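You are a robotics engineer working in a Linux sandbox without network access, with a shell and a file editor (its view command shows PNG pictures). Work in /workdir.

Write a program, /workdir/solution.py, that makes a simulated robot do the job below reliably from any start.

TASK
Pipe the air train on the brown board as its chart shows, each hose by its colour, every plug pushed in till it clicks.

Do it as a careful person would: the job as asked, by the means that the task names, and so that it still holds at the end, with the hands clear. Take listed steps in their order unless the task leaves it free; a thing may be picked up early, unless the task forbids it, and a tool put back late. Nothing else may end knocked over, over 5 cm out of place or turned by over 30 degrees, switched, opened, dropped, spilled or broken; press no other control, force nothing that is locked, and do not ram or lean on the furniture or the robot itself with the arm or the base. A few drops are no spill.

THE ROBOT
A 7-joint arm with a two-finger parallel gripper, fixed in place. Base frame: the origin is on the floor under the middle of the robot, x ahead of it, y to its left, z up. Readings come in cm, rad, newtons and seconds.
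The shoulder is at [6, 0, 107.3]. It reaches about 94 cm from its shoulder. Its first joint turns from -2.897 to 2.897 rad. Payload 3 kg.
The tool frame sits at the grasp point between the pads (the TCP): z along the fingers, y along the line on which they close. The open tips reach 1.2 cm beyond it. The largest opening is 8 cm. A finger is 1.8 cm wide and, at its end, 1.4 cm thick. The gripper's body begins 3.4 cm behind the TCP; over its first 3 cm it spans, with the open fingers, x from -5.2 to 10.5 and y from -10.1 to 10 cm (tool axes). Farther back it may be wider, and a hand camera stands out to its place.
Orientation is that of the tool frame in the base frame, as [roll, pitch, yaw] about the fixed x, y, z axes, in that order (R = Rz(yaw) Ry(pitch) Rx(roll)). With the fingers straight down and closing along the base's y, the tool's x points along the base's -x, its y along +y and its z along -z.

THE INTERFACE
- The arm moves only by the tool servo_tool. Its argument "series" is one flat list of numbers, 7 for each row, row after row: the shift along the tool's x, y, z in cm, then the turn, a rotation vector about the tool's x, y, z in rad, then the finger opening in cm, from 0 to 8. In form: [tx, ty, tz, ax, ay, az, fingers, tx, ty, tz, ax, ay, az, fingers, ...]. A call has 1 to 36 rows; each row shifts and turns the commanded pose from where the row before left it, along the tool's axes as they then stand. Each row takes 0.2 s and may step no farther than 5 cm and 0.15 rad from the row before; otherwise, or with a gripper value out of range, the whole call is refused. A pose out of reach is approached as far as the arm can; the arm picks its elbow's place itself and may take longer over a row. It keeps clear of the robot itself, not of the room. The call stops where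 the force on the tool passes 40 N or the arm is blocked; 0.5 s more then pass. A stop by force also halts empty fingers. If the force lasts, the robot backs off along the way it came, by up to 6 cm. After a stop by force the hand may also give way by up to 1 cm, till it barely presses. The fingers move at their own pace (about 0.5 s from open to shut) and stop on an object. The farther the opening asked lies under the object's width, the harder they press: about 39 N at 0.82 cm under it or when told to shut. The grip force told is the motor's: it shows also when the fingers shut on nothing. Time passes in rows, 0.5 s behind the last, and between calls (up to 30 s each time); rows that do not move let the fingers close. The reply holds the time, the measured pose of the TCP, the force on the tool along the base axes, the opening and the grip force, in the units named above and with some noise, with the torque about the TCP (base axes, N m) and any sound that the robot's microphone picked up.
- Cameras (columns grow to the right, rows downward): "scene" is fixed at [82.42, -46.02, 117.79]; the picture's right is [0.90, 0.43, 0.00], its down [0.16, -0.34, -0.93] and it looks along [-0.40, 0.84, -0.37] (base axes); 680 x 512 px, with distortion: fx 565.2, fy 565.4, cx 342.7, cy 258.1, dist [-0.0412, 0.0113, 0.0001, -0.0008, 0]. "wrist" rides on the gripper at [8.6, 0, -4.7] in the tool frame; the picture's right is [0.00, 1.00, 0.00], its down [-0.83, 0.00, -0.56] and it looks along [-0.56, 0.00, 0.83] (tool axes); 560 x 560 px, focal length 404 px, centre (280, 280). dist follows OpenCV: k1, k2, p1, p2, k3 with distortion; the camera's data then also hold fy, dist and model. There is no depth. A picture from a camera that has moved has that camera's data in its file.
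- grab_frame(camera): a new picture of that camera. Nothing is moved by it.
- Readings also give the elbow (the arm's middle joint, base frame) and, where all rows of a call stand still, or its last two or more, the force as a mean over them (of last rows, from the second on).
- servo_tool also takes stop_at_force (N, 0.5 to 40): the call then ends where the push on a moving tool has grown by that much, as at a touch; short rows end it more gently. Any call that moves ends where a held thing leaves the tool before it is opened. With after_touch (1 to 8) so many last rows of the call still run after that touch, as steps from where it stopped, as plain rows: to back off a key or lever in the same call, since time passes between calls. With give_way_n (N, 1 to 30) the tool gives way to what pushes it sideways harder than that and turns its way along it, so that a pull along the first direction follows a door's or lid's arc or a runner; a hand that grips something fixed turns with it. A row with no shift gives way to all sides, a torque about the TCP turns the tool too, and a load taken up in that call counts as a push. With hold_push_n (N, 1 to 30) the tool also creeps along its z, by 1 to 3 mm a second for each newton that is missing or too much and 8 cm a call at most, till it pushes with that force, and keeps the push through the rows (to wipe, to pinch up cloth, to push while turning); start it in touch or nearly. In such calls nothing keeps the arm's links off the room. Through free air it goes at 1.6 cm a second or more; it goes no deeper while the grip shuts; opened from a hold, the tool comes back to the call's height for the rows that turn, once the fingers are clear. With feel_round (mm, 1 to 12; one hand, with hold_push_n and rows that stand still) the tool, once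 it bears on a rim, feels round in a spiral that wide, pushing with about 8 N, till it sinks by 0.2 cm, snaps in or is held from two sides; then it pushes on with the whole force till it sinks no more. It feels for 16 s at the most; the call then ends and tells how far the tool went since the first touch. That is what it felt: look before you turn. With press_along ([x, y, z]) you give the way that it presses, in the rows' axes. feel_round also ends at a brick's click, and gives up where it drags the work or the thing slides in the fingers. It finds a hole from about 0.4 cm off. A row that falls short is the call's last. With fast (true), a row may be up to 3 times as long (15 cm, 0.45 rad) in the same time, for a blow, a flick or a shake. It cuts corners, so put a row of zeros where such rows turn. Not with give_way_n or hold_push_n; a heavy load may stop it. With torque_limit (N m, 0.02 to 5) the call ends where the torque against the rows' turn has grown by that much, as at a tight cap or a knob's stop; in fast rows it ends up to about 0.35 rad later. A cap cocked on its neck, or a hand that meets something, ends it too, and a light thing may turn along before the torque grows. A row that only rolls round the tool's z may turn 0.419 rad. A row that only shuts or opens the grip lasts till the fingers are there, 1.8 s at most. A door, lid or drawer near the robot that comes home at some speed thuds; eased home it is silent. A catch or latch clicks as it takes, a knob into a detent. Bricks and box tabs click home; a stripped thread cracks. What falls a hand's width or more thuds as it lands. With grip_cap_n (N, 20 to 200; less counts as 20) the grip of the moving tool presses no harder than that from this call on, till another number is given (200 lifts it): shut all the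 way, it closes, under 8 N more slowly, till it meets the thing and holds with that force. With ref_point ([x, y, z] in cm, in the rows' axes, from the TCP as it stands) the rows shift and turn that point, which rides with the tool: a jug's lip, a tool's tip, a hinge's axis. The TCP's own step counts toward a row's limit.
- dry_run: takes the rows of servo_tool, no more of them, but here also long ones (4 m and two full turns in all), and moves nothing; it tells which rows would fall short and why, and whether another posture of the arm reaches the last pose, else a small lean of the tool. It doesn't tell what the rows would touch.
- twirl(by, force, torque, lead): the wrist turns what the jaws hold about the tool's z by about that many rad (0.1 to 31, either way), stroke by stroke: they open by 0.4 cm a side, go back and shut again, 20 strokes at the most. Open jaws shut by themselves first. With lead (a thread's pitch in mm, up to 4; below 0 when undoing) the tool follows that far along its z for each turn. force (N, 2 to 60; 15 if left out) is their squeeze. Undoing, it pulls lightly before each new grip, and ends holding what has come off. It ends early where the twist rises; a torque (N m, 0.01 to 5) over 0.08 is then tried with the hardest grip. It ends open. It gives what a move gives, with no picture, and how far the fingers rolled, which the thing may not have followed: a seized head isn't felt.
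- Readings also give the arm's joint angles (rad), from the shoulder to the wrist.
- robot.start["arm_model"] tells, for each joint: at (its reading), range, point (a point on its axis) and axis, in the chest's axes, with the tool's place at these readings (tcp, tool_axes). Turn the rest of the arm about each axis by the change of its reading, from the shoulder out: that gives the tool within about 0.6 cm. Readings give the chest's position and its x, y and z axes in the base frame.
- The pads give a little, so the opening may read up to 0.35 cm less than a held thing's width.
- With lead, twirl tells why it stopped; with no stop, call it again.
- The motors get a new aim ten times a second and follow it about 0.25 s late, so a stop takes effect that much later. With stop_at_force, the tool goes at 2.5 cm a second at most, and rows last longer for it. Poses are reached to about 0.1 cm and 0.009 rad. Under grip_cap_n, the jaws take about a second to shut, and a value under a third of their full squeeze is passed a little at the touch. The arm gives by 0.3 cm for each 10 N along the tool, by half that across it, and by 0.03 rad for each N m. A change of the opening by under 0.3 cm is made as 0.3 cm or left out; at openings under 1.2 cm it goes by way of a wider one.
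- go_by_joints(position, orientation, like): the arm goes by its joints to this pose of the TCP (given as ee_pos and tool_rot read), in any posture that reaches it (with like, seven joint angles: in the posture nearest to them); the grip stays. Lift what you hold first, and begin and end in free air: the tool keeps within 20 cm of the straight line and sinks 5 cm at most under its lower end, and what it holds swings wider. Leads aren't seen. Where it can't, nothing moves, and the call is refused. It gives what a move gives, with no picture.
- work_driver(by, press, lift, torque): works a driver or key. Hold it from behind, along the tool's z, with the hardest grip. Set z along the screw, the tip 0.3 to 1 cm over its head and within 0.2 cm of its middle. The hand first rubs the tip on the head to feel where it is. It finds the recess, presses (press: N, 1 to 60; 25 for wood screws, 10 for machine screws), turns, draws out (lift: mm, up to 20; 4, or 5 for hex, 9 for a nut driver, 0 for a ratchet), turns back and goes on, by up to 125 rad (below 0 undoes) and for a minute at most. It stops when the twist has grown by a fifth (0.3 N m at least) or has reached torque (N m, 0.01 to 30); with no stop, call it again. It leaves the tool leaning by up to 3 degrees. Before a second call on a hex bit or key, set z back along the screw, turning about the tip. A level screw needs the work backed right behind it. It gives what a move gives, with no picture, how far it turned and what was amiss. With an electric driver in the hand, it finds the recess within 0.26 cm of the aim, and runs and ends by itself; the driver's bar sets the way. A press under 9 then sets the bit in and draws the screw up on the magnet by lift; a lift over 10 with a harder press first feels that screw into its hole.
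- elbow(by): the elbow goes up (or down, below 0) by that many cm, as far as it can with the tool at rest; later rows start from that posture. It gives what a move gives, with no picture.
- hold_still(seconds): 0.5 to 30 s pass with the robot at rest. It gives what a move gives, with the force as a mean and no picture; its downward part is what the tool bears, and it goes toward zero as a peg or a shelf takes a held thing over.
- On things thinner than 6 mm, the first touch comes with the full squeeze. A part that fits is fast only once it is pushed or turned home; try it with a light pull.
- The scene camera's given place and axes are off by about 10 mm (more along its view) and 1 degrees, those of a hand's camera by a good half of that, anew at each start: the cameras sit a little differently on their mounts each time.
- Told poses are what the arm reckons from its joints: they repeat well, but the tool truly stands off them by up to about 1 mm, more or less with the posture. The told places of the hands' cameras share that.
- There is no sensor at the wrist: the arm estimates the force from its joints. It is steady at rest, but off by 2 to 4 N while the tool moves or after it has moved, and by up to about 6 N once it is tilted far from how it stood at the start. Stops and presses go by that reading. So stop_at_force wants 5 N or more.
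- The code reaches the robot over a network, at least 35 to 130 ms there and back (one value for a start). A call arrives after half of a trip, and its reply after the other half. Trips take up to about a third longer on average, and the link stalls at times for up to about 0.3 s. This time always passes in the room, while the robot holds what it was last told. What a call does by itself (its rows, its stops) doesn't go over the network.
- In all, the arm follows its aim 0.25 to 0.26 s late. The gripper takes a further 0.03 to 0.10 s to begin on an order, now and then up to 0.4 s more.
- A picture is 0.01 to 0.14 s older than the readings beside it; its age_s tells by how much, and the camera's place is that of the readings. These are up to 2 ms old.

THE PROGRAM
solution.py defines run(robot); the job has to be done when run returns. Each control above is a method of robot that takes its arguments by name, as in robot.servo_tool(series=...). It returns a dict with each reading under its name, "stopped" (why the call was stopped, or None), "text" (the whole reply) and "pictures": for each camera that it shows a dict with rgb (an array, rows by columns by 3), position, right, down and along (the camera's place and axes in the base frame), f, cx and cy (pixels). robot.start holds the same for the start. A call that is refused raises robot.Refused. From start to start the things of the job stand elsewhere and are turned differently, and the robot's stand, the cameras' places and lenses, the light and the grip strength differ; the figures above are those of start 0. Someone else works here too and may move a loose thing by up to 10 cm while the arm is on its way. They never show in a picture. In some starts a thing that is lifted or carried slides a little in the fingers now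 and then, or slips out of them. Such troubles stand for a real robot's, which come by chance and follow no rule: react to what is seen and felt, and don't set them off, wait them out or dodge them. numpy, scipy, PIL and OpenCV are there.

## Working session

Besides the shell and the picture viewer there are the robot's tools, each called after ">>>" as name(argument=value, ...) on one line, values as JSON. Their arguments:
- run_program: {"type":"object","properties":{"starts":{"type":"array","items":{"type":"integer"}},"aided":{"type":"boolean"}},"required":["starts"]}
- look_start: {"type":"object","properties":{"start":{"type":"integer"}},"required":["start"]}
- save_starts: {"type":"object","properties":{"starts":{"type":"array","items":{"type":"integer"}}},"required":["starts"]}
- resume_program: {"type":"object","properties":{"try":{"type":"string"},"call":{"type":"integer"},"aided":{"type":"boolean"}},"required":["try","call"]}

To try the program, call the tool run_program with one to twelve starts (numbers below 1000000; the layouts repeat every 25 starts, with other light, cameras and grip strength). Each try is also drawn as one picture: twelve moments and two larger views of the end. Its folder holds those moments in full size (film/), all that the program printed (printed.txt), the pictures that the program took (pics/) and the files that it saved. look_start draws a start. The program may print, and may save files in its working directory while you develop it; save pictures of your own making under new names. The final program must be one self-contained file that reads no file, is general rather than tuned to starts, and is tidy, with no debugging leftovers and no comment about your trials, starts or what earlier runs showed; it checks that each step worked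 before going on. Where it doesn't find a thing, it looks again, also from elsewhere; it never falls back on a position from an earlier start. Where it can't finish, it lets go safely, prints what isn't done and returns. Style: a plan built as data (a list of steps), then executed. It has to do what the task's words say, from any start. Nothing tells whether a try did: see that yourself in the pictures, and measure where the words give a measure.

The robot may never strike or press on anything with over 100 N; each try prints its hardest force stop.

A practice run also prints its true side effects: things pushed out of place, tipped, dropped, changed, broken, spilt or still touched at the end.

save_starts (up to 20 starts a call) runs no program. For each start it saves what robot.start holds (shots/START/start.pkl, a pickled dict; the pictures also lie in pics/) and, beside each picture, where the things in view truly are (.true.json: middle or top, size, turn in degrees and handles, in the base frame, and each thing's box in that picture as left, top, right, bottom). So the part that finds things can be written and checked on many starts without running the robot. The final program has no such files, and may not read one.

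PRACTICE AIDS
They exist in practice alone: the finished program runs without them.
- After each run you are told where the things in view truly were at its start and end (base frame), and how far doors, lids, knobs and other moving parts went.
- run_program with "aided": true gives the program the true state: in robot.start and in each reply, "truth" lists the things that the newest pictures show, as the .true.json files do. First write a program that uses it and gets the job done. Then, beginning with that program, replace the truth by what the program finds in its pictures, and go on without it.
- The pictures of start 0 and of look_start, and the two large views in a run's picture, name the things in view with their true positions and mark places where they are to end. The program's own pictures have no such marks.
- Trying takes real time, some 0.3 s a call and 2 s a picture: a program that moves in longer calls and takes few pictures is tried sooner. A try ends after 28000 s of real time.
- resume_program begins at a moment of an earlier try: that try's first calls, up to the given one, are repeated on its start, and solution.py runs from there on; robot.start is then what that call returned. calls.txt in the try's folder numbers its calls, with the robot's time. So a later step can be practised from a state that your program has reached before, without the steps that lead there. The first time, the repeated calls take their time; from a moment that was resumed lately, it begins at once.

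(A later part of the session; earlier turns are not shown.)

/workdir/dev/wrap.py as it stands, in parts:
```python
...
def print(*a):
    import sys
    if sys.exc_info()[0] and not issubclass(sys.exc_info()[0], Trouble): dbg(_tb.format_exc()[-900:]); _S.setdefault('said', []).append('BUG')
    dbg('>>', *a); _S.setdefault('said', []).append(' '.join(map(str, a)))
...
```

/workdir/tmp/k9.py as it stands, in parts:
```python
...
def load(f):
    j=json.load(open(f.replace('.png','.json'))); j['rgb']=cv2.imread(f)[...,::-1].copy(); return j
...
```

View /workdir/runs/044_start604/film.png

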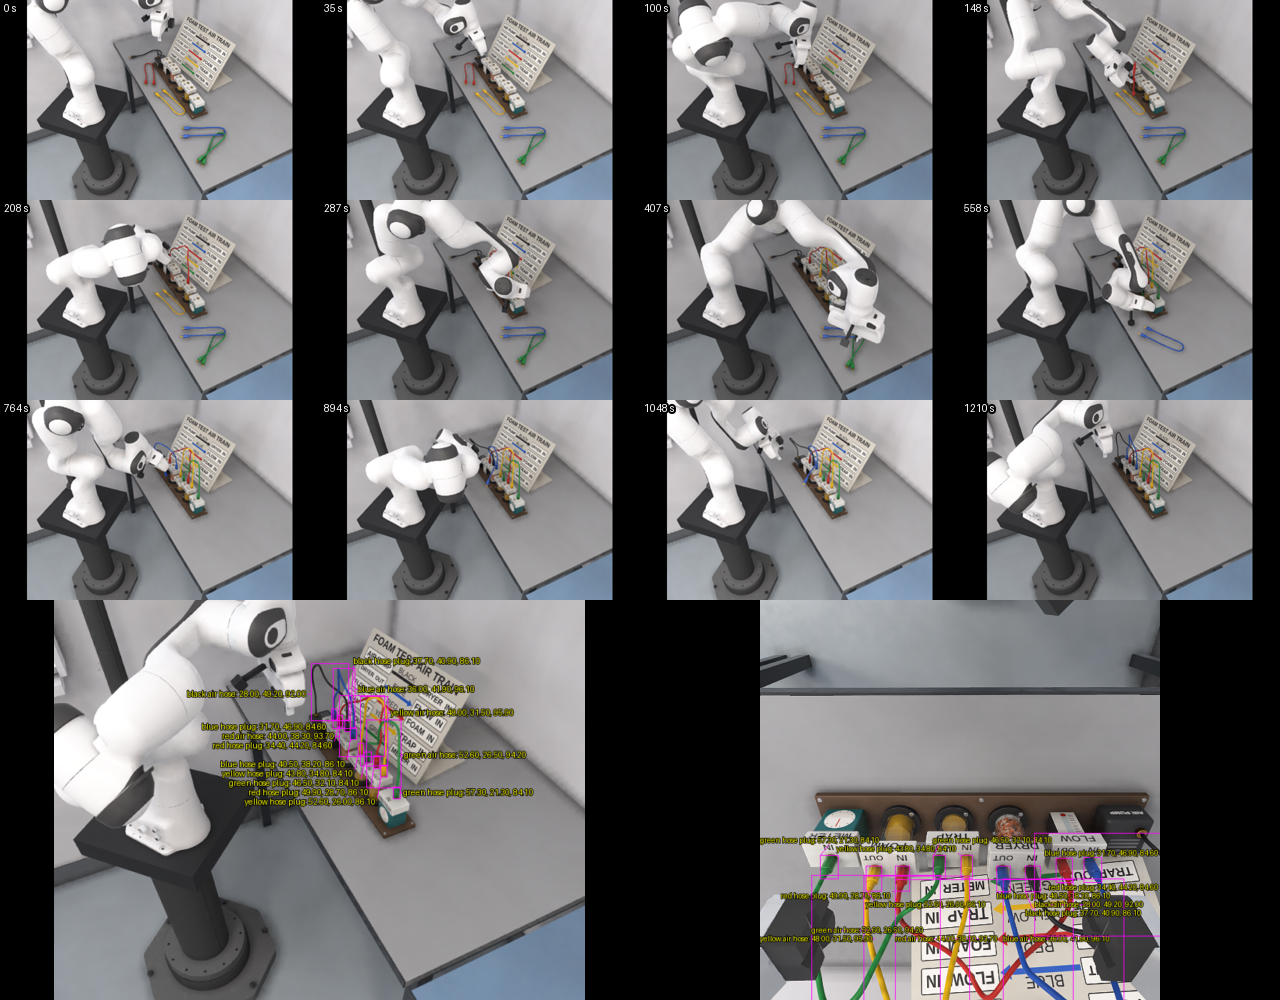

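View /workdir/tmp/m.png

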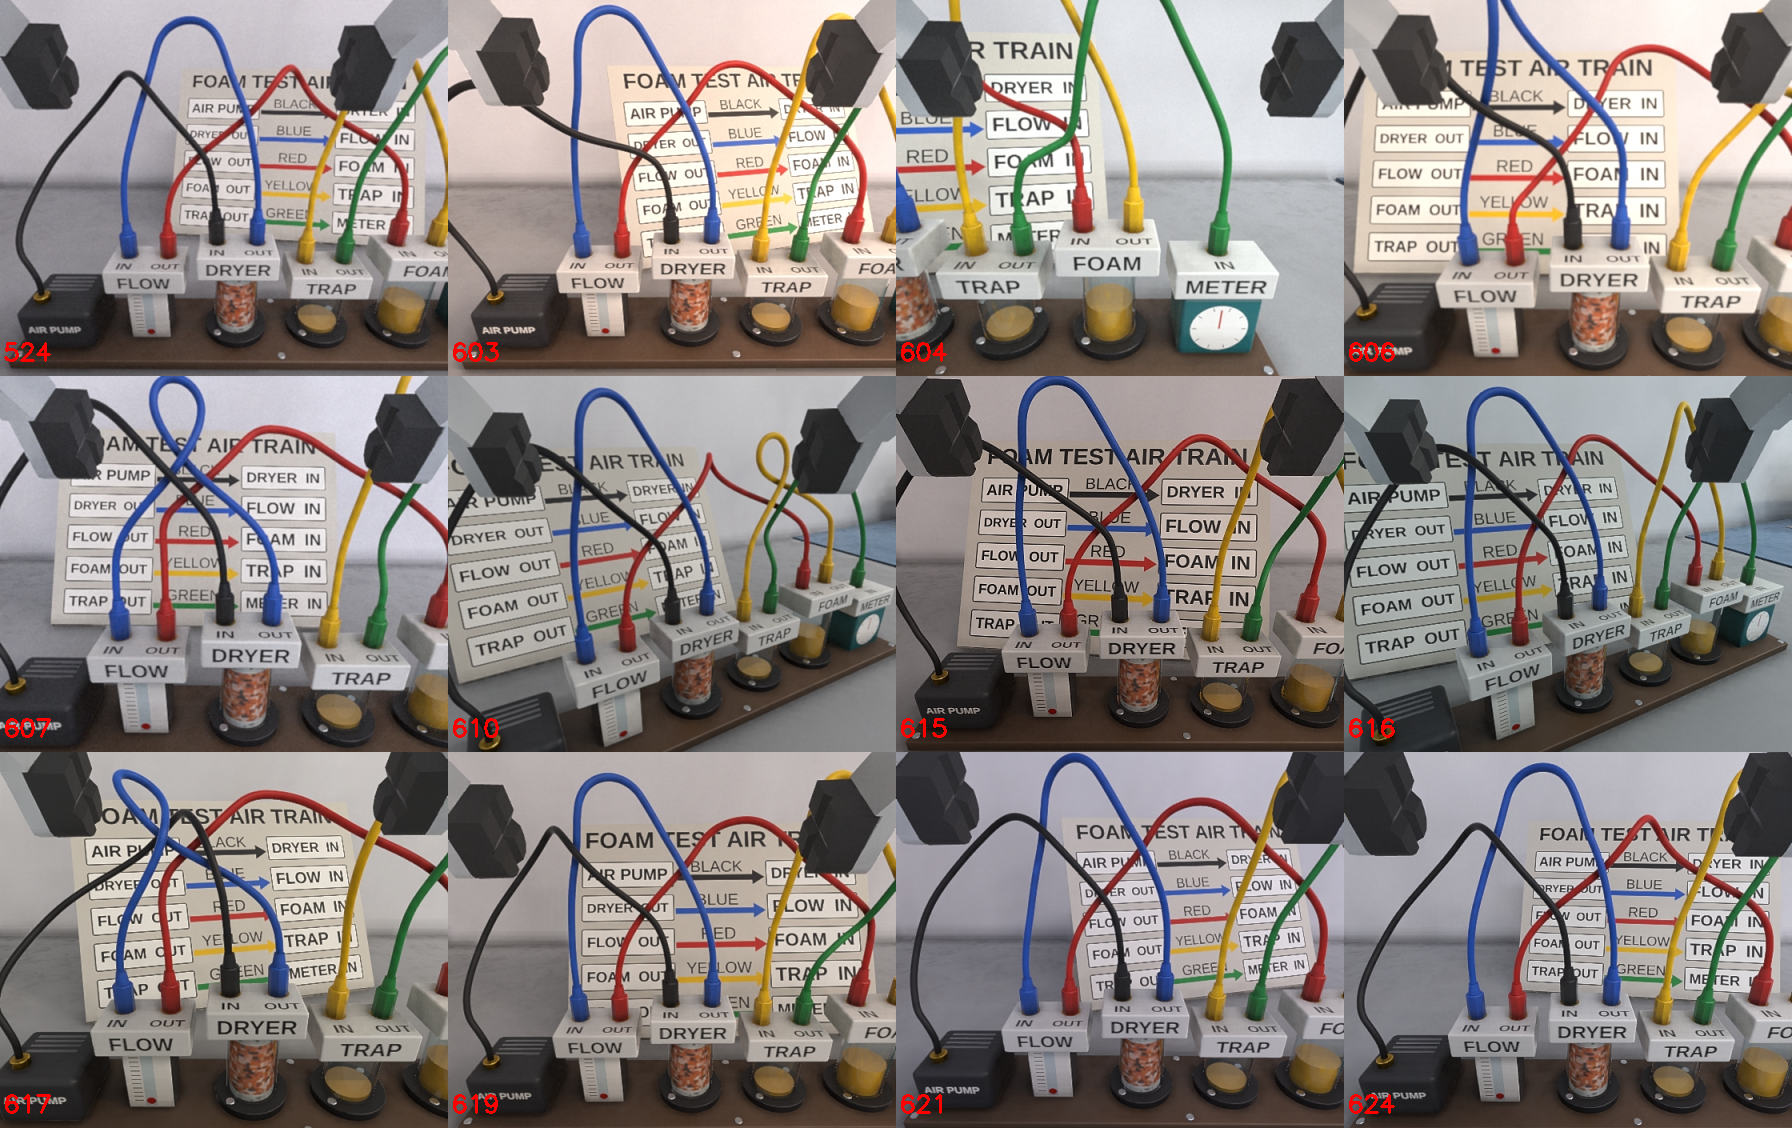

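```bash
cd /workdir && cat dev/src/b_kin.py dev/src/h_job.py
```

```text
# ---------------------------------------------------------------- the arm's kinematics

class Kinematics:
    """Postures and joint paths from the arm model that the robot tells."""

    def __init__(self, start, origin):
        model = start["arm_model"]
        chest = compose(inverse(origin), Pose(np.array(start["chest position"]), np.array(start["chest axes"]).T))
        self.rest = np.array(model["at"])
        self.low, self.high = np.array(model["range"]).T
        # Farther than this, the elbow would come to the mast behind the robot, or the hand to the forearm.
        self.high[0], self.low[1], self.low[5] = 2.45, -0.75, -0.3
        self.points = np.array(model["point"]) @ chest.R.T + chest.p
        self.axes = unit(model["axis"]) @ chest.R.T
        self.tcp = chest.R @ np.array(model["tcp"]) + chest.p
        self.tool = Rot.from_matrix(chest.R @ np.array(model["tool_axes"]).T).as_matrix()
        self.skew = np.array([np.cross(np.eye(3), a) for a in self.axes])
        self.shoulder, self.chest = self.points[0], chest

    def forward(self, Q):
        """For each posture: the tool's place and axes, and each joint's point and axis."""
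        d = (np.atleast_2d(Q) - self.rest)[..., None, None]
        E = np.eye(3) + np.sin(d) * self.skew + (1 - np.cos(d)) * (self.skew @ self.skew)
        R, t = np.eye(3)[None], np.zeros(3)
        P, A = np.empty((2, len(E), 7, 3))
        for i in range(7):
            P[:, i], A[:, i] = R @ self.points[i] + t, R @ self.axes[i]
            R = R @ E[:, i]
            t = P[:, i] - R @ self.points[i]
        return R @ self.tcp + t, R @ self.tool, P, A

    def margin(self, Q):
        return np.minimum(Q - self.low, self.high - Q).min(-1)

    def may_reach(self, pose, spare=0.0):
        """A quick test of whether the wrist's middle can come within the stretched arm's length."""
        flange = pose.p - 20.7 * pose.R[:, 2] - self.shoulder
        along = flange @ pose.R[:, 2]
        return np.hypot(along, np.sqrt(flange @ flange - along ** 2) - 8.8) < 71.0 - spare

    def fold(self, P, A):
        """How far the forearm keeps from the upper arm, and how that changes with the joints."""
        forearm, upper_arm = P[:, 5] + 3.8 * A[:, 5] - 15.7 * A[:, 4], P[:, 1] + 2.6 * A[:, 1] + 18.5 * A[:, 2]
        slope = (np.cross(A, forearm[:, None] - P) * unit(forearm - upper_arm)[:, None]).sum(2)
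        return np.linalg.norm(forearm - upper_arm, axis=1) - 18.5, slope * [0, 0, 1, 1, 1, 0, 0]

    def _miss(self, Q, p, R):
        """How far the tool is off the poses (cm, rad) and the arm folded too tightly; and the slopes of these."""
        p1, R1, P, A = self.forward(Q)
        room, slope = self.fold(P, A)
        error = np.c_[p1 - p, Rot.from_matrix(R1 @ np.swapaxes(R, -1, -2)).as_rotvec(), np.minimum(room - 1, 0)]
        slopes = np.concatenate([np.cross(A, p1[:, None] - P), A, (slope * (room < 1)[:, None])[..., None]], 2)
        return error, slopes.transpose(0, 2, 1)

    def _strain(self, Q):
        """How far each joint stands in the zone near its stops, signed."""
        return np.maximum(Q - self.high + 0.45, 0) + np.minimum(Q - self.low - 0.45, 0)

    def postures(self, pose):
        """Different postures that reach the pose, the freest first."""
        bearing = np.arctan2(*((pose.p - self.shoulder) @ self.chest.R)[1::-1])
        seeds = [[bearing - side, 0.3 + 0.5 * side ** 2, side, 2.2, wrist, 0.9, roll]
                 for side in (0, 0.6, -0.6, 1.2, -1.2) for wrist in (0, -2, 2) for roll in (-2.6, -0.8, 1.2)]
        Q = np.clip(seeds, self.low + 0.1, self.high - 0.1)
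        weight = np.array([1, 1, 1, 30, 30, 30, 1.0])
        for k in range(45):
            error, J = self._miss(Q, pose.p, pose.R)
            error, J, strain = error * weight, J * weight[:, None], self._strain(Q)
            ease = (4.0 if k < 38 else 0.0) * (strain != 0)
            H = J.transpose(0, 2, 1) @ J + np.eye(7) * (ease + 1.0)[:, None]
            step = -np.linalg.solve(H, (np.einsum("nij,ni->nj", J, error) + ease * strain)[..., None])[..., 0]
            step /= np.maximum(1, np.abs(step).max(1, keepdims=True) / 0.4)
            Q = np.clip(Q + step, self.low + 0.06, self.high - 0.06)
        Q = Q[np.linalg.norm(self._miss(Q, pose.p, pose.R)[0] * weight, axis=1) < 0.1]
        found = []
        for q in Q[np.argsort((self._strain(Q) ** 2).sum(1))]:
            if all(np.abs(q - other).max() > 0.45 for other in found):
                found.append(q)
        return found

    def nudged(self, q, pose):
        """The posture that q becomes if the tool goes straight to a pose nearby."""
        return self.follow([pose], q, q, True)[0][0]

    def follow(self, poses, first, last, steady):
        """A smooth joint path between two postures that keeps to the poses as well as it can.

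        Unless steady, the tool may turn freely on the way. Returns the path and its cost.
        """
        n = len(poses)
        p, R = np.array([x.p for x in poses]), np.array([x.R for x in poses])
        Q = first + (last - first) * np.linspace(1 / n, 1, n)[:, None]
        weight = np.tile(np.repeat([1.0, 10.0, 4.0] if steady else [0.7, 1.0, 4.0], [3, 3, 1]), (n, 1))
        weight[-1, :6] = np.repeat([20, 200], 3)
        ease, smooth, tie = 6.0, 12.0, 100.0
        for _ in range(30):
            error, J = self._miss(Q, p, R)
            error, J, strain = error * weight, J * weight[..., None], self._strain(Q)
            steps = np.diff(np.vstack([first, Q]), axis=0)
            slope = np.einsum("nij,ni->nj", J, error) + ease * strain + smooth * steps
            slope[:-1] -= smooth * steps[1:]
            slope[-1] += tie * (Q[-1] - last)
            stuck = ((Q <= self.low + 0.06) & (slope > 0)) | ((Q >= self.high - 0.06) & (slope < 0))
            H = J.transpose(0, 2, 1) @ J + np.eye(7) * (ease * (strain != 0) + 2 * smooth + 1e6 * stuck)[:, None]
            H[-1] += np.eye(7) * (tie - smooth)
            band = np.zeros((8, 7 * n))
            for k in range(7):
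                band[k].reshape(n, 7)[:, :7 - k] = np.diagonal(H, -k, 1, 2)
            band[7, :-7] = -smooth
            step = -solveh_banded(band[:7 * n], slope.ravel(), lower=True).reshape(n, 7)
            Q = np.clip(Q + step / max(1, np.abs(step).max() / 0.3), self.low + 0.06, self.high - 0.06)
        error = self._miss(Q, p, R)[0] * weight
        steps = np.diff(np.vstack([first, Q]), axis=0)
        strain = (self._strain(Q) ** 2).sum(1)
        return Q, (error ** 2).sum() + ease * (strain.sum() + 24 * strain[-1]) + smooth * (steps ** 2).sum()


# ---------------------------------------------------------------- what is known of the job, and looking

# What the chart shows. The black hose's other end is fixed to the pump.
CHART = {"red": ("FLOW OUT", "FOAM IN"), "yellow": ("FOAM OUT", "TRAP IN"), "green": ("TRAP OUT", "METER IN"),
         "blue": ("DRYER OUT", "FLOW IN"), "black": ("DRYER IN",)}

# Views as (turned left, sloping down) in degrees, the best first.
FROM_ABOVE = [(0, 68), (-35, 58), (35, 58), (20, 80), (-20, 80), (60, 60), (-60, 60), (0, 50), (-25, 42), (25, 42)]
FROM_FRONT = [(0, 25), (-28, 25), (28, 25), (-14, 40), (14, 40), (0, 50), (-40, 40), (40, 40)]
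STATIONS = [np.array([s, d, 0.0]) for s, d in [(-22, -9), (5, -11), (30, -11), (55, -4)]]


def seat(socket):
    return Plug(SOCKETS[socket] - PIN_END * UP, -UP)


def balls_of(ends):
    return np.vstack([np.zeros((0, 4))] + [end.balls for end in ends])


class Watcher:
    """Finds the board and the hoses, and keeps track of which plugs are in."""

    def __init__(self, robot):
        self.arm = Arm(robot)
        self.seated = set()
        self.ends = {colour: [] for colour in CHART}
        self.hanging = dict.fromkeys(CHART)
        self.under = set()

    def free_sockets(self, colour):
        return [socket for socket in CHART[colour] if socket not in self.seated]

    def other_balls(self, colour):
        return balls_of(end for other, ends in self.ends.items() if other != colour for end in ends)

    def anchor(self, colour):
        """Where one end of the hose is fast, or None."""
        fast = [SOCKETS[socket] for socket in CHART[colour] if socket in self.seated]
        return PUMP_OUTLET if colour == "black" else fast[0] if fast else None

    def obstacles(self, but=()):
        """The workplace with the plugs that stand in it."""
        standing = [(s - r, s + r, -r, r, z, z + height) for s, _, z in map(SOCKETS.get, self.seated - set(but))
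                    for r, height in [(0.8, 2.4), (0.45, 3.4), (0.2, 4.4)]]
        return np.vstack([SOLIDS, *standing])

    def look_from(self, pose):
        """A view from that pose, or None where the hand has no room or the arm can't get there."""
        arm = self.arm
        if gap(placed(hand_points(8.0), *pose), np.vstack([arm.solids, *arm.arch_boxes()])).min() > 1.5:
            with suppress(NoWay):
                arm.travel(pose)
                return arm.view()
        return None

    def look_round(self, target, angles, distance, count=3):
        self.arm.grip(8.0)
        views = []
        for yaw, slope in np.radians(angles):
            direction = np.cos(slope) * heading(yaw) - np.sin(slope) * UP
            poses = (look_pose(target, direction, distance * scale, -heading(yaw)) for scale in (1, 1.25, 0.85))
            views += islice(filter(None, map(self.look_from, poses)), 1)
            if len(views) == count:
                break
        return views

    def find_board(self):
        """Finds the row of sockets round the place that the scene camera faces, and from it the board's frame."""
        arm = self.arm
        arm.work_in(SAME)
        scene, shoulder = told_pose(arm.robot.start["pictures"]["scene"]), arm.kinematics.shoulder
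        aim = scene.p + scene.R[:, 2] * (TABLE + 6 - scene.p[2]) / scene.R[2, 2]
        bearing = np.arctan2(*(aim - shoulder)[1::-1])
        for reach, swing in product((57, 66, 48), (0, -0.25, 0.25, -0.5, 0.5)):
            out = heading(bearing + swing - np.pi / 2)
            view = self.look_from(look_pose(np.r_[shoulder[:2], TABLE + 10] + reach * out, 0.35 * out - UP, 38, -out))
            if board := view and guess_board(view, shoulder):
                return arm.work_in(board)
        raise Trouble("the board's sockets are not to be seen")

    def measure_board(self):
        """Refines the board's frame, and finds how the hand camera sits on its mount."""
        arm, views = self.arm, []
        arm.mount = SAME
        for s, yaw, slope, distance in [(18, 0, 75, 36), (6, -50, 62, 26), (12, 60, 75, 31), (30, 50, 62, 26),
                                        (24, -60, 75, 31), (28, 0, 42, 24), (18, 0, 50, 32), (7, 0, 42, 24)]:
            views += self.look_round(np.array([s, 0, 10.0]), [(yaw, slope)], distance)
        arm.mount, correction = calibrate(views)
        arm.work_in(compose(arm.origin, correction))

    def sight(self, colour, views, box, plugless=False):
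        """Notes the hose's loose ends if the views show a plug in the box; with plugless, else any stretch of it."""
        ends = find_ends(views, colour, box, self.obstacles(), len(self.free_sockets(colour)))
        if plugless and not ends and len(line := find_line(views, colour, box)) > 12:
            anchor = self.anchor(colour)
            backward = anchor is not None and np.linalg.norm(line[[0, -1], :2] - anchor[:2], axis=1).argmax()
            ends = [End(None, line[::-1] if backward else line)]
        self.ends[colour] = ends or self.ends[colour]
        return ends

    def find_hoses(self):
        """Notes where each hose lies, and which lies under which."""
        self.arm.arches["black"] = PUMP_OUTLET + [[-1, 0, 3], [-3, 0, 4]]
        views = [view for station in STATIONS for view in self.look_round(station, FROM_ABOVE, 38, 2)]
        found = [colour for colour in CHART if self.sight(colour, views, (*TABLE_TOP[:3], 22, 0.3, 2.4), True)]
        hidden = {(a, b): hidden_by(views, b, self.ends[a]) for a, b in permutations(found, 2) if b != "black"}
        self.under = {(a, b) for a, b in hidden if hidden[a, b] > hidden.get((b, a), 9) + 0.3}

    def order(self):
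        """The colours as listed, but a hose that lies on another before that one."""
        left, order = list(CHART), []
        while left:
            order.append(min(left, key=lambda colour: any((colour, other) in self.under for other in left)))
            left.remove(order[-1])
        return order

    def locate(self, colour):
        """Looks for the hose's loose ends, first where they were, then everywhere. Returns the views."""
        anchor = self.anchor(colour)
        if self.hanging[colour] is not None:
            expected, _, z = self.hanging[colour]
            opposite, z = anchor[0] + np.copysign(HANG_ASIDE, anchor[0] - expected), max(z, 3) + 2
            for s, z, distance, reach in [(expected, z, 27, 9), (opposite, z, 27, 9), (anchor[0], 14, 38, 22)]:
                views = self.look_round(np.array([s, -3.5, z]), FROM_FRONT, distance)
                self.confirm(colour, views)
                if self.sight(colour, views, (s - reach, s + reach, -13, 3, 0.3, z + 12)):
                    return views
        targets = [self.middle(colour)] if self.ends[colour] else [] if anchor is None else [anchor]
        targets += sorted(STATIONS, key=lambda station: np.linalg.norm(station - (targets + STATIONS)[0]))
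        for target in targets:
            for _ in range(3):
                views = self.look_round(target, FROM_ABOVE, 33)
                box = (target[0] - 24, target[0] + 24, TABLE_TOP[2] - 2, target[1] + 22, 0.3, 16)
                ends = self.sight(colour, views, box, True)
                if not ends or np.linalg.norm(self.middle(colour) - target) < (9 if ends[0].plug else 3):
                    break
                target = self.middle(colour)
            if ends:
                for other in CHART:
                    near = np.linalg.norm(balls_of(self.ends[other])[:, :3] - target, axis=1) < 16
                    if other != colour and near.any():
                        self.sight(other, views, (*box[:5], 2.7))
                return views
        raise Trouble(f"the {colour} hose is not to be seen")

    def middle(self, colour):
        """The middle of the loose part of a hose, as last seen."""
        points = balls_of(End(plug, line[:16] if plug else line) for plug, line in self.ends[colour])[:, :3]
        return np.clip((points.min(0) + points.max(0)) / 2, (TABLE_TOP[0], TABLE_TOP[2], 0), (TABLE_TOP[1], 15, 10))

    def stands(self, colour, socket, views):
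        """Whether the views show a plug of that colour home in the socket; None if they don't show the place."""
        views = [view for view in views if view.sight(seat(socket).at(np.array([1.8, 4.5])))[2].all()]
        if len(views) < 2:
            return None
        risen = fit_plug(views, colour, seat(socket)).tip[2] - seat(socket).tip[2]
        return misfit(views, colour, seat(socket).at(np.linspace(2.0, 3.8, 4))).mean() < 0.3 and risen < 0.45

    def confirm(self, colour, views):
        """Checks that the hose's plugs which have clicked still stand in their sockets."""
        for socket in self.seated & set(CHART[colour]):
            if self.stands(colour, socket, views) not in (None, True):
                self.note_out(colour, socket)
                raise Trouble(f"the {colour} plug doesn't stand in {socket}")

    def note_in(self, colour, socket, hanging):
        """Notes a seated plug, and where the hose's other one hangs if that is still loose."""
        other = self.anchor(colour) if hanging is None else hanging
        self.seated.add(socket)
        self.ends[colour], self.hanging[colour] = [], hanging
        self.arm.arches[colour] = arch(SOCKETS[socket] + 3.4 * UP, other + 3 * UP)

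    def note_out(self, colour, socket):
        self.seated.discard(socket)
        self.ends[colour], self.hanging[colour] = [End(None, SOCKETS[socket][None])], None
        if self.anchor(colour) is None:
            self.arm.arches.pop(colour, None)
```

```bash
cd /workdir && grep -l "near the robot" runs/*/printed.txt runs/*/dbg.txt 2>/dev/null; cat dev/build.sh; ls dev; wc -l dev/*.py; ls runs/044_start604/pics | sed -n '150,175p' | tr '\n' ' '; cat runs/044_start604/pics/$(ls runs/044_start604/pics | grep wrist.json | sed -n 70p)
```

```text
runs/044_start604/printed.txt
#!/bin/sh
cd /workdir; cat dev/src/[a-z]_*.py > solution.py; [ "$1" = final ] || cat dev/wrap.py >> solution.py; python3 -m py_compile solution.py && wc -l solution.py
base0.py
build.sh
c1.py
e1.py
e10.py
e2.py
e3.py
e4.py
e5.py
e6.py
e7.py
e8.py
e9.py
exp.sh
final_031.py
final_036.py
final_041.py
k1.py
kin0.py
ld.py
ld2.py
mont.py
moves.sh
resume.py
rp.py
show.sh
src
src_016
src_018
src_020
src_022
src_024
src_026
src_027
src_028
src_030
src_031
src_036
src_037
src_039
src_041
t1.py
t2.py
t3.py
t4.py
t5.py
t6.py
t7.py
t8.py
v1.py
v2.py
v3.py
v4.py
vis0.py
wrap.py
x1.py
    53 dev/base0.py
     4 dev/c1.py
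    15 dev/e1.py
    27 dev/e10.py
     9 dev/e2.py
    28 dev/e3.py
    37 dev/e4.py
    41 dev/e5.py
    37 dev/e6.py
    37 dev/e7.py
    26 dev/e8.py
    22 dev/e9.py
  1888 dev/final_031.py
  1894 dev/final_036.py
  1960 dev/final_041.py
    24 dev/k1.py
    30 dev/kin0.py
    17 dev/ld.py
    12 dev/ld2.py
    14 dev/mont.py
    23 dev/resume.py
    51 dev/rp.py
     9 dev/t1.py
    31 dev/t2.py
    22 dev/t3.py
    18 dev/t4.py
    22 dev/t5.py
    19 dev/t6.py
    39 dev/t7.py
    23 dev/t8.py
    10 dev/v1.py
    10 dev/v2.py
    17 dev/v3.py
    16 dev/v4.py
    38 dev/vis0.py
   100 dev/wrap.py
    32 dev/x1.py
  6655 total
444_wrist.png 447_wrist.json 447_wrist.png 450_wrist.json 450_wrist.png 456_wrist.json 456_wrist.png 461_wrist.json 461_wrist.png 471_wrist.json 471_wrist.png 474_wrist.json 474_wrist.png 491_wrist.json 491_wrist.png 496_wrist.json 496_wrist.png 503_wrist.json 503_wrist.png 514_wrist.json 514_wrist.png 517_wrist.json 517_wrist.png 525_wrist.json 525_wrist.png 536_wrist.json {"position": [46.64, 2.71, 77.08], "right": [-0.8645, 0.2731, -0.4221], "down": [-0.296, 0.4021, 0.8665], "along": [0.4063, 0.8739, -0.2667], "f": 403.9, "cx": 280.0, "cy": 280.0, "age_s": 0.044}
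```

```bash
cd /workdir && cat dev/resume.py; cat dev/wrap.py | head -100; sed -n 436,470p runs/044_start604/calls.txt | tr '\n' ';'
```

```text
# usage: python dev/resume.py RUN V0 [experiment.py]  -> solution.py that resumes at the 'locate' whose first view is V0
import sys,pickle,base64,glob
run,v0=sys.argv[1],int(sys.argv[2])
log=pickle.load(open('/workdir/runs/%s/log.pkl'%run,'rb'))
ev=[e for e in log['events'] if e[0]=='locate' and e[2]['v']==v0][0]
st=ev[2]
src=''.join(open(f).read() for f in sorted(glob.glob('/workdir/dev/src/[a-z]_*.py')))
stub='''
import pickle as _p, base64 as _b
_ST=_p.loads(_b.b64decode(%r))
def resumed(robot):
    st=_ST; j=Job(robot); j.arm.work_in(Pose(*st['origin'])); j.seated=set(st['seated']); j.hanging.update(st['hanging']); j.awkward.update(st.get('awkward2',{})); j.tried.update({c:[Move(getattr(j,k),Handle(p,*[0]*5),0,0,0) for k,p in x] for c,x in st.get('tried2',{}).items()}); j.arm.arches={'black':PUMP_OUTLET+[[-1,0,3],[-3,0,4]],**st['arches']}; j.under=st['under']
    j.ends={c:[End(p and Plug(*p),l) for p,l in es] for c,es in st['ends'].items()}
    j.arm.mount=Pose(*st['mount']); j.arm.opening=st['opening']; j.arm.camera_offsets=[Pose(*x) for x in st['offsets']]; _S['arm']=j.arm
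    return j
def run(robot):
    job=resumed(robot); order=job.order()
    execute(job,[*(Step(f"pipe the {c} hose",Job.pipe,(c,),5) for c in order),*(Step(f"check the {c} hose",Job.inspect,(c,),3) for c in order),Step("park",Job.park,(),2)])
    print('left',[s for c in CHART for s in job.free_sockets(c)])
'''%base64.b64encode(pickle.dumps(st))
exp=open(sys.argv[3]).read() if len(sys.argv)>3 else ''
open('/workdir/solution.py','w').write(src+stub+exp+open('/workdir/dev/wrap.py').read())
print('resume try',run,'call',st['n'],'colour',ev[1])


# ======== development wrapper (not part of the final program)
import pickle as _pk, time as _tm, traceback as _tb, builtins as _bi
np.set_printoptions(precision=2, suppress=True, linewidth=200)
_LOG = {'views': [], 'events': [], 'joints': []}
_OUT = open('dbg.txt', 'w')
_S = {}
def dbg(*a):
    _bi.print('[%4.0f #%d v%d]' % (_S['arm'].reading['clock'] if 'arm' in _S else 0, _S.get('n', 0), len(_LOG['views'])), *a, file=_OUT); _OUT.flush()
def print(*a):
    import sys
    if sys.exc_info()[0] and not issubclass(sys.exc_info()[0], Trouble): dbg(_tb.format_exc()[-900:]); _S.setdefault('said', []).append('BUG')
    dbg('>>', *a); _S.setdefault('said', []).append(' '.join(map(str, a)))
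class _Spy:
    def __init__(s, r): s._r = r; s.start = r.start; s.Refused = r.Refused
    def __getattr__(s, name):
        f = getattr(s._r, name)
        def g(**kw):
            q0 = _S.get('q')
            try: rep = f(**kw)
            except s.Refused as e:
                _LOG['joints'].append((q0, kw, None)); dbg('   refused', np.array(q0 or 0), np.array(kw.get('like', 0))); raise
            _S['n'] = _S.get('n', 0) + 1; _S['q'] = rep.get('joint angles', q0)
            if name == 'go_by_joints':
                _LOG['joints'].append((q0, kw, _S['q']))
                if np.abs(np.array(_S['q']) - kw['like']).max() > 0.3: dbg('   other posture', np.array(kw['like']), np.array(_S['q']))
            if rep.get('truth'): _S['truth'] = rep['truth']
            h = [l for l in rep['text'].split('\n') if l.startswith('heard')]
            st = rep.get('stopped') or ''
            if (h and h != ['heard: snap']) or (st and 'sank and bears' not in st and not ('as much as was asked' in st and _S.get('ins'))): dbg('   !', name, h, st[:110], rep.get('force'), 'w', rep.get('opening'))
            return rep
        return g
def _wrap(cls, name, after, before=None):
    f = getattr(cls, name)
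    def g(self, *a, **k):
        if before: before(self, a)
        t = _tm.process_time(); r = f(self, *a, **k); after(self, r, a, _tm.process_time() - t); return r
    setattr(cls, name, g)
def _tr(colour):
    o = _S['arm'].origin
    return [(o.R.T @ (np.array(t['centre']) - o.p)).round(1).tolist() for t in _S.get('truth', []) if t['name'] == colour + ' hose plug']
def _state(job): return dict(seated=set(job.seated), ends={c: [(e.plug and tuple(e.plug), e.line) for e in es] for c, es in job.ends.items()}, hanging=dict(job.hanging), arches=dict(job.arm.arches), under=set(job.under), awkward2={c: list(x) for c, x in job.awkward.items()}, tried2={c: [(m.kind.__name__, m.handle.point) for m in x] for c, x in job.tried.items()}, origin=tuple(job.arm.origin), mount=tuple(job.arm.mount), offsets=[tuple(x) for x in job.arm.camera_offsets[-5:]], n=_S.get('n'), v=len(_LOG['views']), q=job.arm.joints, opening=job.arm.opening, reading={k: job.arm.reading[k] for k in ('ee_pos', 'tool_rot', 'joint angles', 'opening')})
def _v(s, v, a, t):
    _S['arm'] = s; v.index = len(_LOG['views']); _LOG['views'].append(dict(camera=tuple(v.camera), tool=tuple(v.tool), opening=v.opening, origin=tuple(s.origin), truth=_S.get('truth'), f=v.focal))
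_wrap(Arm, 'view', _v)
_wrap(Job, 'measure_board', lambda s, r, a, t: dbg('board', s.arm.origin.p, 'shoulder', s.arm.kinematics.shoulder, 'mount', s.arm.mount.p))
def _e(e): return (e.plug and (e.plug.at(2.4).round(1).tolist(), e.plug.axis.round(2).tolist()), len(e.line), e.plug and abs(e.plug.axis[2]) < 0.5 and e.hang[::2].round(1).tolist())
def _sg(s, r, a, t): _LOG['events'].append(('sight', a[0], [v.index for v in a[1]], a[2], _state(s)))
_wrap(Job, 'sight', _sg)
def _lo(s, r, a, t):
    _LOG['events'].append(('located', a[0], [v.index for v in r], _state(s)))
    es = s.ends[a[0]]; tr = _tr(a[0])
    err = [round(float(min([np.linalg.norm(e.plug.at(2.4) - x) for x in tr], default=-1)), 1) for e in es if e.plug]
    dbg('located', a[0], [v.index for v in r], *map(_e, es), 'err', err, *(['truth', tr] if len(err) < len(s.free_sockets(a[0])) or max(err) > 0.35 else []))
_wrap(Job, 'locate', _lo, lambda s, a: _LOG['events'].append(('locate', a[0], _state(s))))
_wrap(Job, 'find_hoses', lambda s, r, a, t: dbg('survey', {c: [(bool(e.plug), len(e.line)) for e in es] for c, es in s.ends.items()}, s.under))
def _pk_(s, r, a, t):
    if not r and t > 8: dbg(' no pick %.0fs' % t)
    if r: dbg(' pick', r.plug.at(2.4), 'way', r.grasp.way, 'skew', r.skew, 'slant %.0f' % np.degrees(np.arcsin(skewed(r.plug, r.grasp.way, r.skew).axis @ r.grasp.pose.R[:, 2])), r.grasp.opening, 'room %.1f' % r.grasp.room(s.obstacles()), 'hose %.2f' % min(r.grasp.hose_room(e.line[:12]) for e in s.ends[a[0]]), r.socket, '%.0f' % np.degrees(r.yaw), r.hang if r.hang is not None else '', '%.0fs' % t)
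_wrap(Job, 'choose_pick', _pk_)
_wrap(Job, 'choose_reseat', lambda s, r, a, t: dbg(' RESEAT', s.awkward[a[0]][-1], r and (r.out_of, r.grasp.way, r.hang, r.socket, '%.0f' % np.degrees(r.yaw), hanging_place(r.socket, r.yaw, r.hang)), '%.0fs' % t))
_wrap(Job, 'choose_move', lambda s, r, a, t: dbg(' MOVE', r.kind.__name__, 'arc %.1f' % r.handle.arc, r.handle.point, 'by', r.way[-1].p - r.grasp.pose.p, 'turn %.0f' % np.degrees(Rot.from_matrix(r.way[-1].R @ r.grasp.pose.R.T).as_rotvec()[2]), '%.0fs' % t))
_fh = fit_held
def fit_held(v, e):
    r = _fh(v, e); _S['fit'] = (r[0].moved(inverse(v.tool)), r[1]); return r
def _ih(s, r, a, t):
    _LOG['events'].append(('held', a[0], len(_LOG['views']) - 1, tuple(a[1]), tuple(r)))
    d = r.tip - a[1].tip; th = lambda p: np.degrees(np.arctan2(p.axis[2], p.axis[0]))
    if (np.linalg.norm(d) > 0.25 or abs(th(r) - th(a[1])) > 1.5 or _S['fit'][1] < 28) and s.arm.pose.p[2] > 11: dbg('   held change', d, 'th %.1f>%.1f (%.1f) sharp %.0f' % (th(a[1]), th(r), th(_S['fit'][0]), _S['fit'][1]), 'w', s.arm.width)
_wrap(Job, 'in_hand', _ih)
def _tk(s, r, a, t): _S['ins'] = (r, a[1].socket, a[1].yaw); _S['tips'] = []
_wrap(Job, 'take', _tk)
def _sv(s, r, a, t):
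    if _S.get('ins') and s.opening == 0:
        held = Plug(*[e for e in _LOG['events'] if e[0] == 'held'][-1][4]); p = held.moved(s.pose); x = p.tip - SOCKETS[_S['ins'][1]]
        if x[2] < 0.15: _S['tips'].append(x)
    elif s.opening and _S.get('ins'):
        r = _S['ins']; T = _S['tips']; _S['ins'] = None
        dbg('  into', r[1], 'depths', np.array([-x[2] for x in T]), 'off', T and np.array([T[-1] @ heading(r[2] - np.pi / 2), T[-1] @ heading(r[2])]))
_wrap(Arm, 'servo', _sv)
def _st(s, r, a, t):
    if r is not True and r is not np.True_ and (r is not None or len(s.seated) == 9): dbg('   stands?', a[0], a[1], r, [v.index for v in a[2]])
_wrap(Job, 'stands', _st)
def _pb(s, a): _S['z0'] = s.arm.pose.p.copy()
def _pa(s, r, a, t):
    if _S.get('again'): _S['again'].append('%s %.2f%s' % (_S['again'][0], _S['z0'][2] - s.arm.pose.p[2], ' SNAP' if r else ''))
_wrap(Job, 'press', _pa, _pb)
def _gb(s, a): _S['again'] = [a[1]]
def _ga(s, r, a, t):
    x = _S.pop('again'); _S.setdefault('drops', []).extend(x[1:] or [a[1] + ' SKIPPED'])
    if a[1] == 'METER IN': dbg('again', ', '.join(_S['drops']))
_wrap(Job, 'press_again', _ga, _gb)
_run = run
def run(robot):
    _LOG['start'] = {k: v for k, v in robot.start.items() if k not in ('pictures', 'truth')}
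    try: _run(_Spy(robot))
    except Exception: dbg(_tb.format_exc()); _S.setdefault('said', []).append('CRASH ' + _tb.format_exc()[-300:])
    _pk.dump(_LOG, open('log.pkl', 'wb'))
    _bi.print(' | '.join(x for x in _S.get('said', []) if 'clicked into' not in x)[-300:])
436 643.9 s servo_tool;437 646.3 s servo_tool;438 647.8 s go_by_joints;439 649.2 s go_by_joints;440 650.6 s go_by_joints;441 652.5 s go_by_joints;442 653.6 s hold_still;443 653.7 s grab_frame;444 655.4 s go_by_joints;445 658.3 s go_by_joints;446 660.3 s go_by_joints;447 661.5 s hold_still;448 661.5 s grab_frame;449 664.2 s go_by_joints;450 665.5 s go_by_joints;451 667.6 s servo_tool;452 668.8 s hold_still;453 668.9 s grab_frame;454 672.2 s servo_tool;455 673.0 s servo_tool;456 674.0 s servo_tool;457 675.7 s servo_tool;458 676.7 s servo_tool;459 679.1 s go_by_joints;460 680.5 s go_by_joints;461 681.6 s hold_still;462 681.7 s grab_frame;463 684.2 s go_by_joints;464 685.4 s hold_still;465 685.4 s grab_frame;466 688.0 s go_by_joints;467 689.4 s go_by_joints;468 691.5 s servo_tool;469 692.7 s hold_still;470 692.7 s grab_frame;
```

```bash
cd /workdir && cat > solution.py <<'E'
import pickle
def run(robot):
    s = robot.start
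    print({k: s[k] for k in ('clock', 'ee_pos', 'tool_rot', 'joint angles', 'elbow', 'chest position', 'opening')})
    pickle.dump({k: v for k, v in s.items() if k not in ('pictures', 'truth')}, open('state.pkl', 'wb'))
E
python - <<'E'
import pickle,glob,numpy as np
n=r=0
for f in sorted(glob.glob('/workdir/runs/0[34]*/log.pkl')):
    L=pickle.load(open(f,'rb'))
    J=L.get('joints',[])
    k=sum(x[2] is None for x in J); n+=len(J); r+=k
    if k>2: print(f.split('/')[3],len(J),k,end='; ')
print(n,r)
E
```

```text
030_start104 224 3; 030_start107 230 3; 030_start110 250 5; 030_start111 248 6; 030_start114 247 3; 037_start209 182 3; 037_start210 269 8; 037_start217 342 3; 039_start211 263 9; 039_start217 258 3; 039_start301 221 4; 039_start304 255 4; 039_start310 269 5; 040_start329 243 5; 040_start332 225 3; 042_start404 255 5; 042_start407 229 3; 042_start417 317 3; 042_start429 270 6; 16174 105
```

>>> resume_program(try="044_start604", call=452, aided=true)

```text
start 604: the program ran to its end; ended at 668 s after 0 calls; force stops 0; side effects: none; picture: runs/045_start604/film.png
truly, at the start (base frame, cm): blue air hose middle [66.5, 9.2, 74.6]; blue hose plug middle [56.6, 2.5, 74.8], turned -49.0 degrees; blue hose plug middle [55.7, 7.5, 74.8], turned -68.0 degrees; red air hose middle [21.4, 43.4, 74.4]; red hose plug middle [28.2, 33.5, 74.7], turned 5.0 degrees; red hose plug middle [23.4, 32.7, 74.7], turned 10.0 degrees; yellow air hose middle [44.5, 21.1, 74.4]; yellow hose plug middle [33.5, 25.2, 74.7], turned -129.0 degrees; yellow hose plug middle [36.5, 29.0, 74.7], turned -133.0 degrees; green air hose middle [70.6, 2.4, 75.0]; green hose plug middle [68.4, -8.6, 75.0], turned 154.0 degrees; green hose plug middle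 [66.6, -7.6, 74.8], turned 159.0 degrees; black air hose middle [18.2, 59.2, 76.9]; black hose plug middle [5.2, 53.3, 74.7], turned -68.0 degrees; air train chart middle [49.0, 56.8, 87.3], turned -37.0 degrees
truly, at the end (base frame, cm): blue air hose middle [46.2, 33.3, 91.5]; blue hose plug middle [40.5, 38.2, 86.1], turned 76.0 degrees; red air hose middle [44.1, 38.3, 93.5]; red hose plug middle [34.4, 44.2, 84.6], turned -7.0 degrees; red hose plug middle [49.9, 28.8, 86.2], turned 5.0 degrees; yellow air hose middle [48.3, 31.7, 95.9]; yellow hose plug middle [52.6, 26.1, 86.1], turned 93.0 degrees; yellow hose plug middle [43.9, 34.8, 84.1], turned 96.0 degrees; green air hose middle [51.0, 24.4, 90.2]; green hose plug middle [48.3, 21.9, 76.3], turned -109.0 degrees; green hose plug middle [57.3, 21.3, 84.1], turned -56.0 degrees; black air hose middle [18.2, 59.2, 76.9]; air train chart middle [49.0, 56.8, 87.3], turned -37.0 degrees
{'clock': 668.1, 'ee_pos': [31.31, 28.66, 92.12], 'tool_rot': [3.138, 0.541, -1.871], 'joint angles': [1.672, -0.328, -1.23, 2.962, -0.963, -0.12, 0.108], 'elbow': [14.5, -6.7, 138.1], 'chest position': [-0.01, 0.0, 107.29], 'opening': 7.95}
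```

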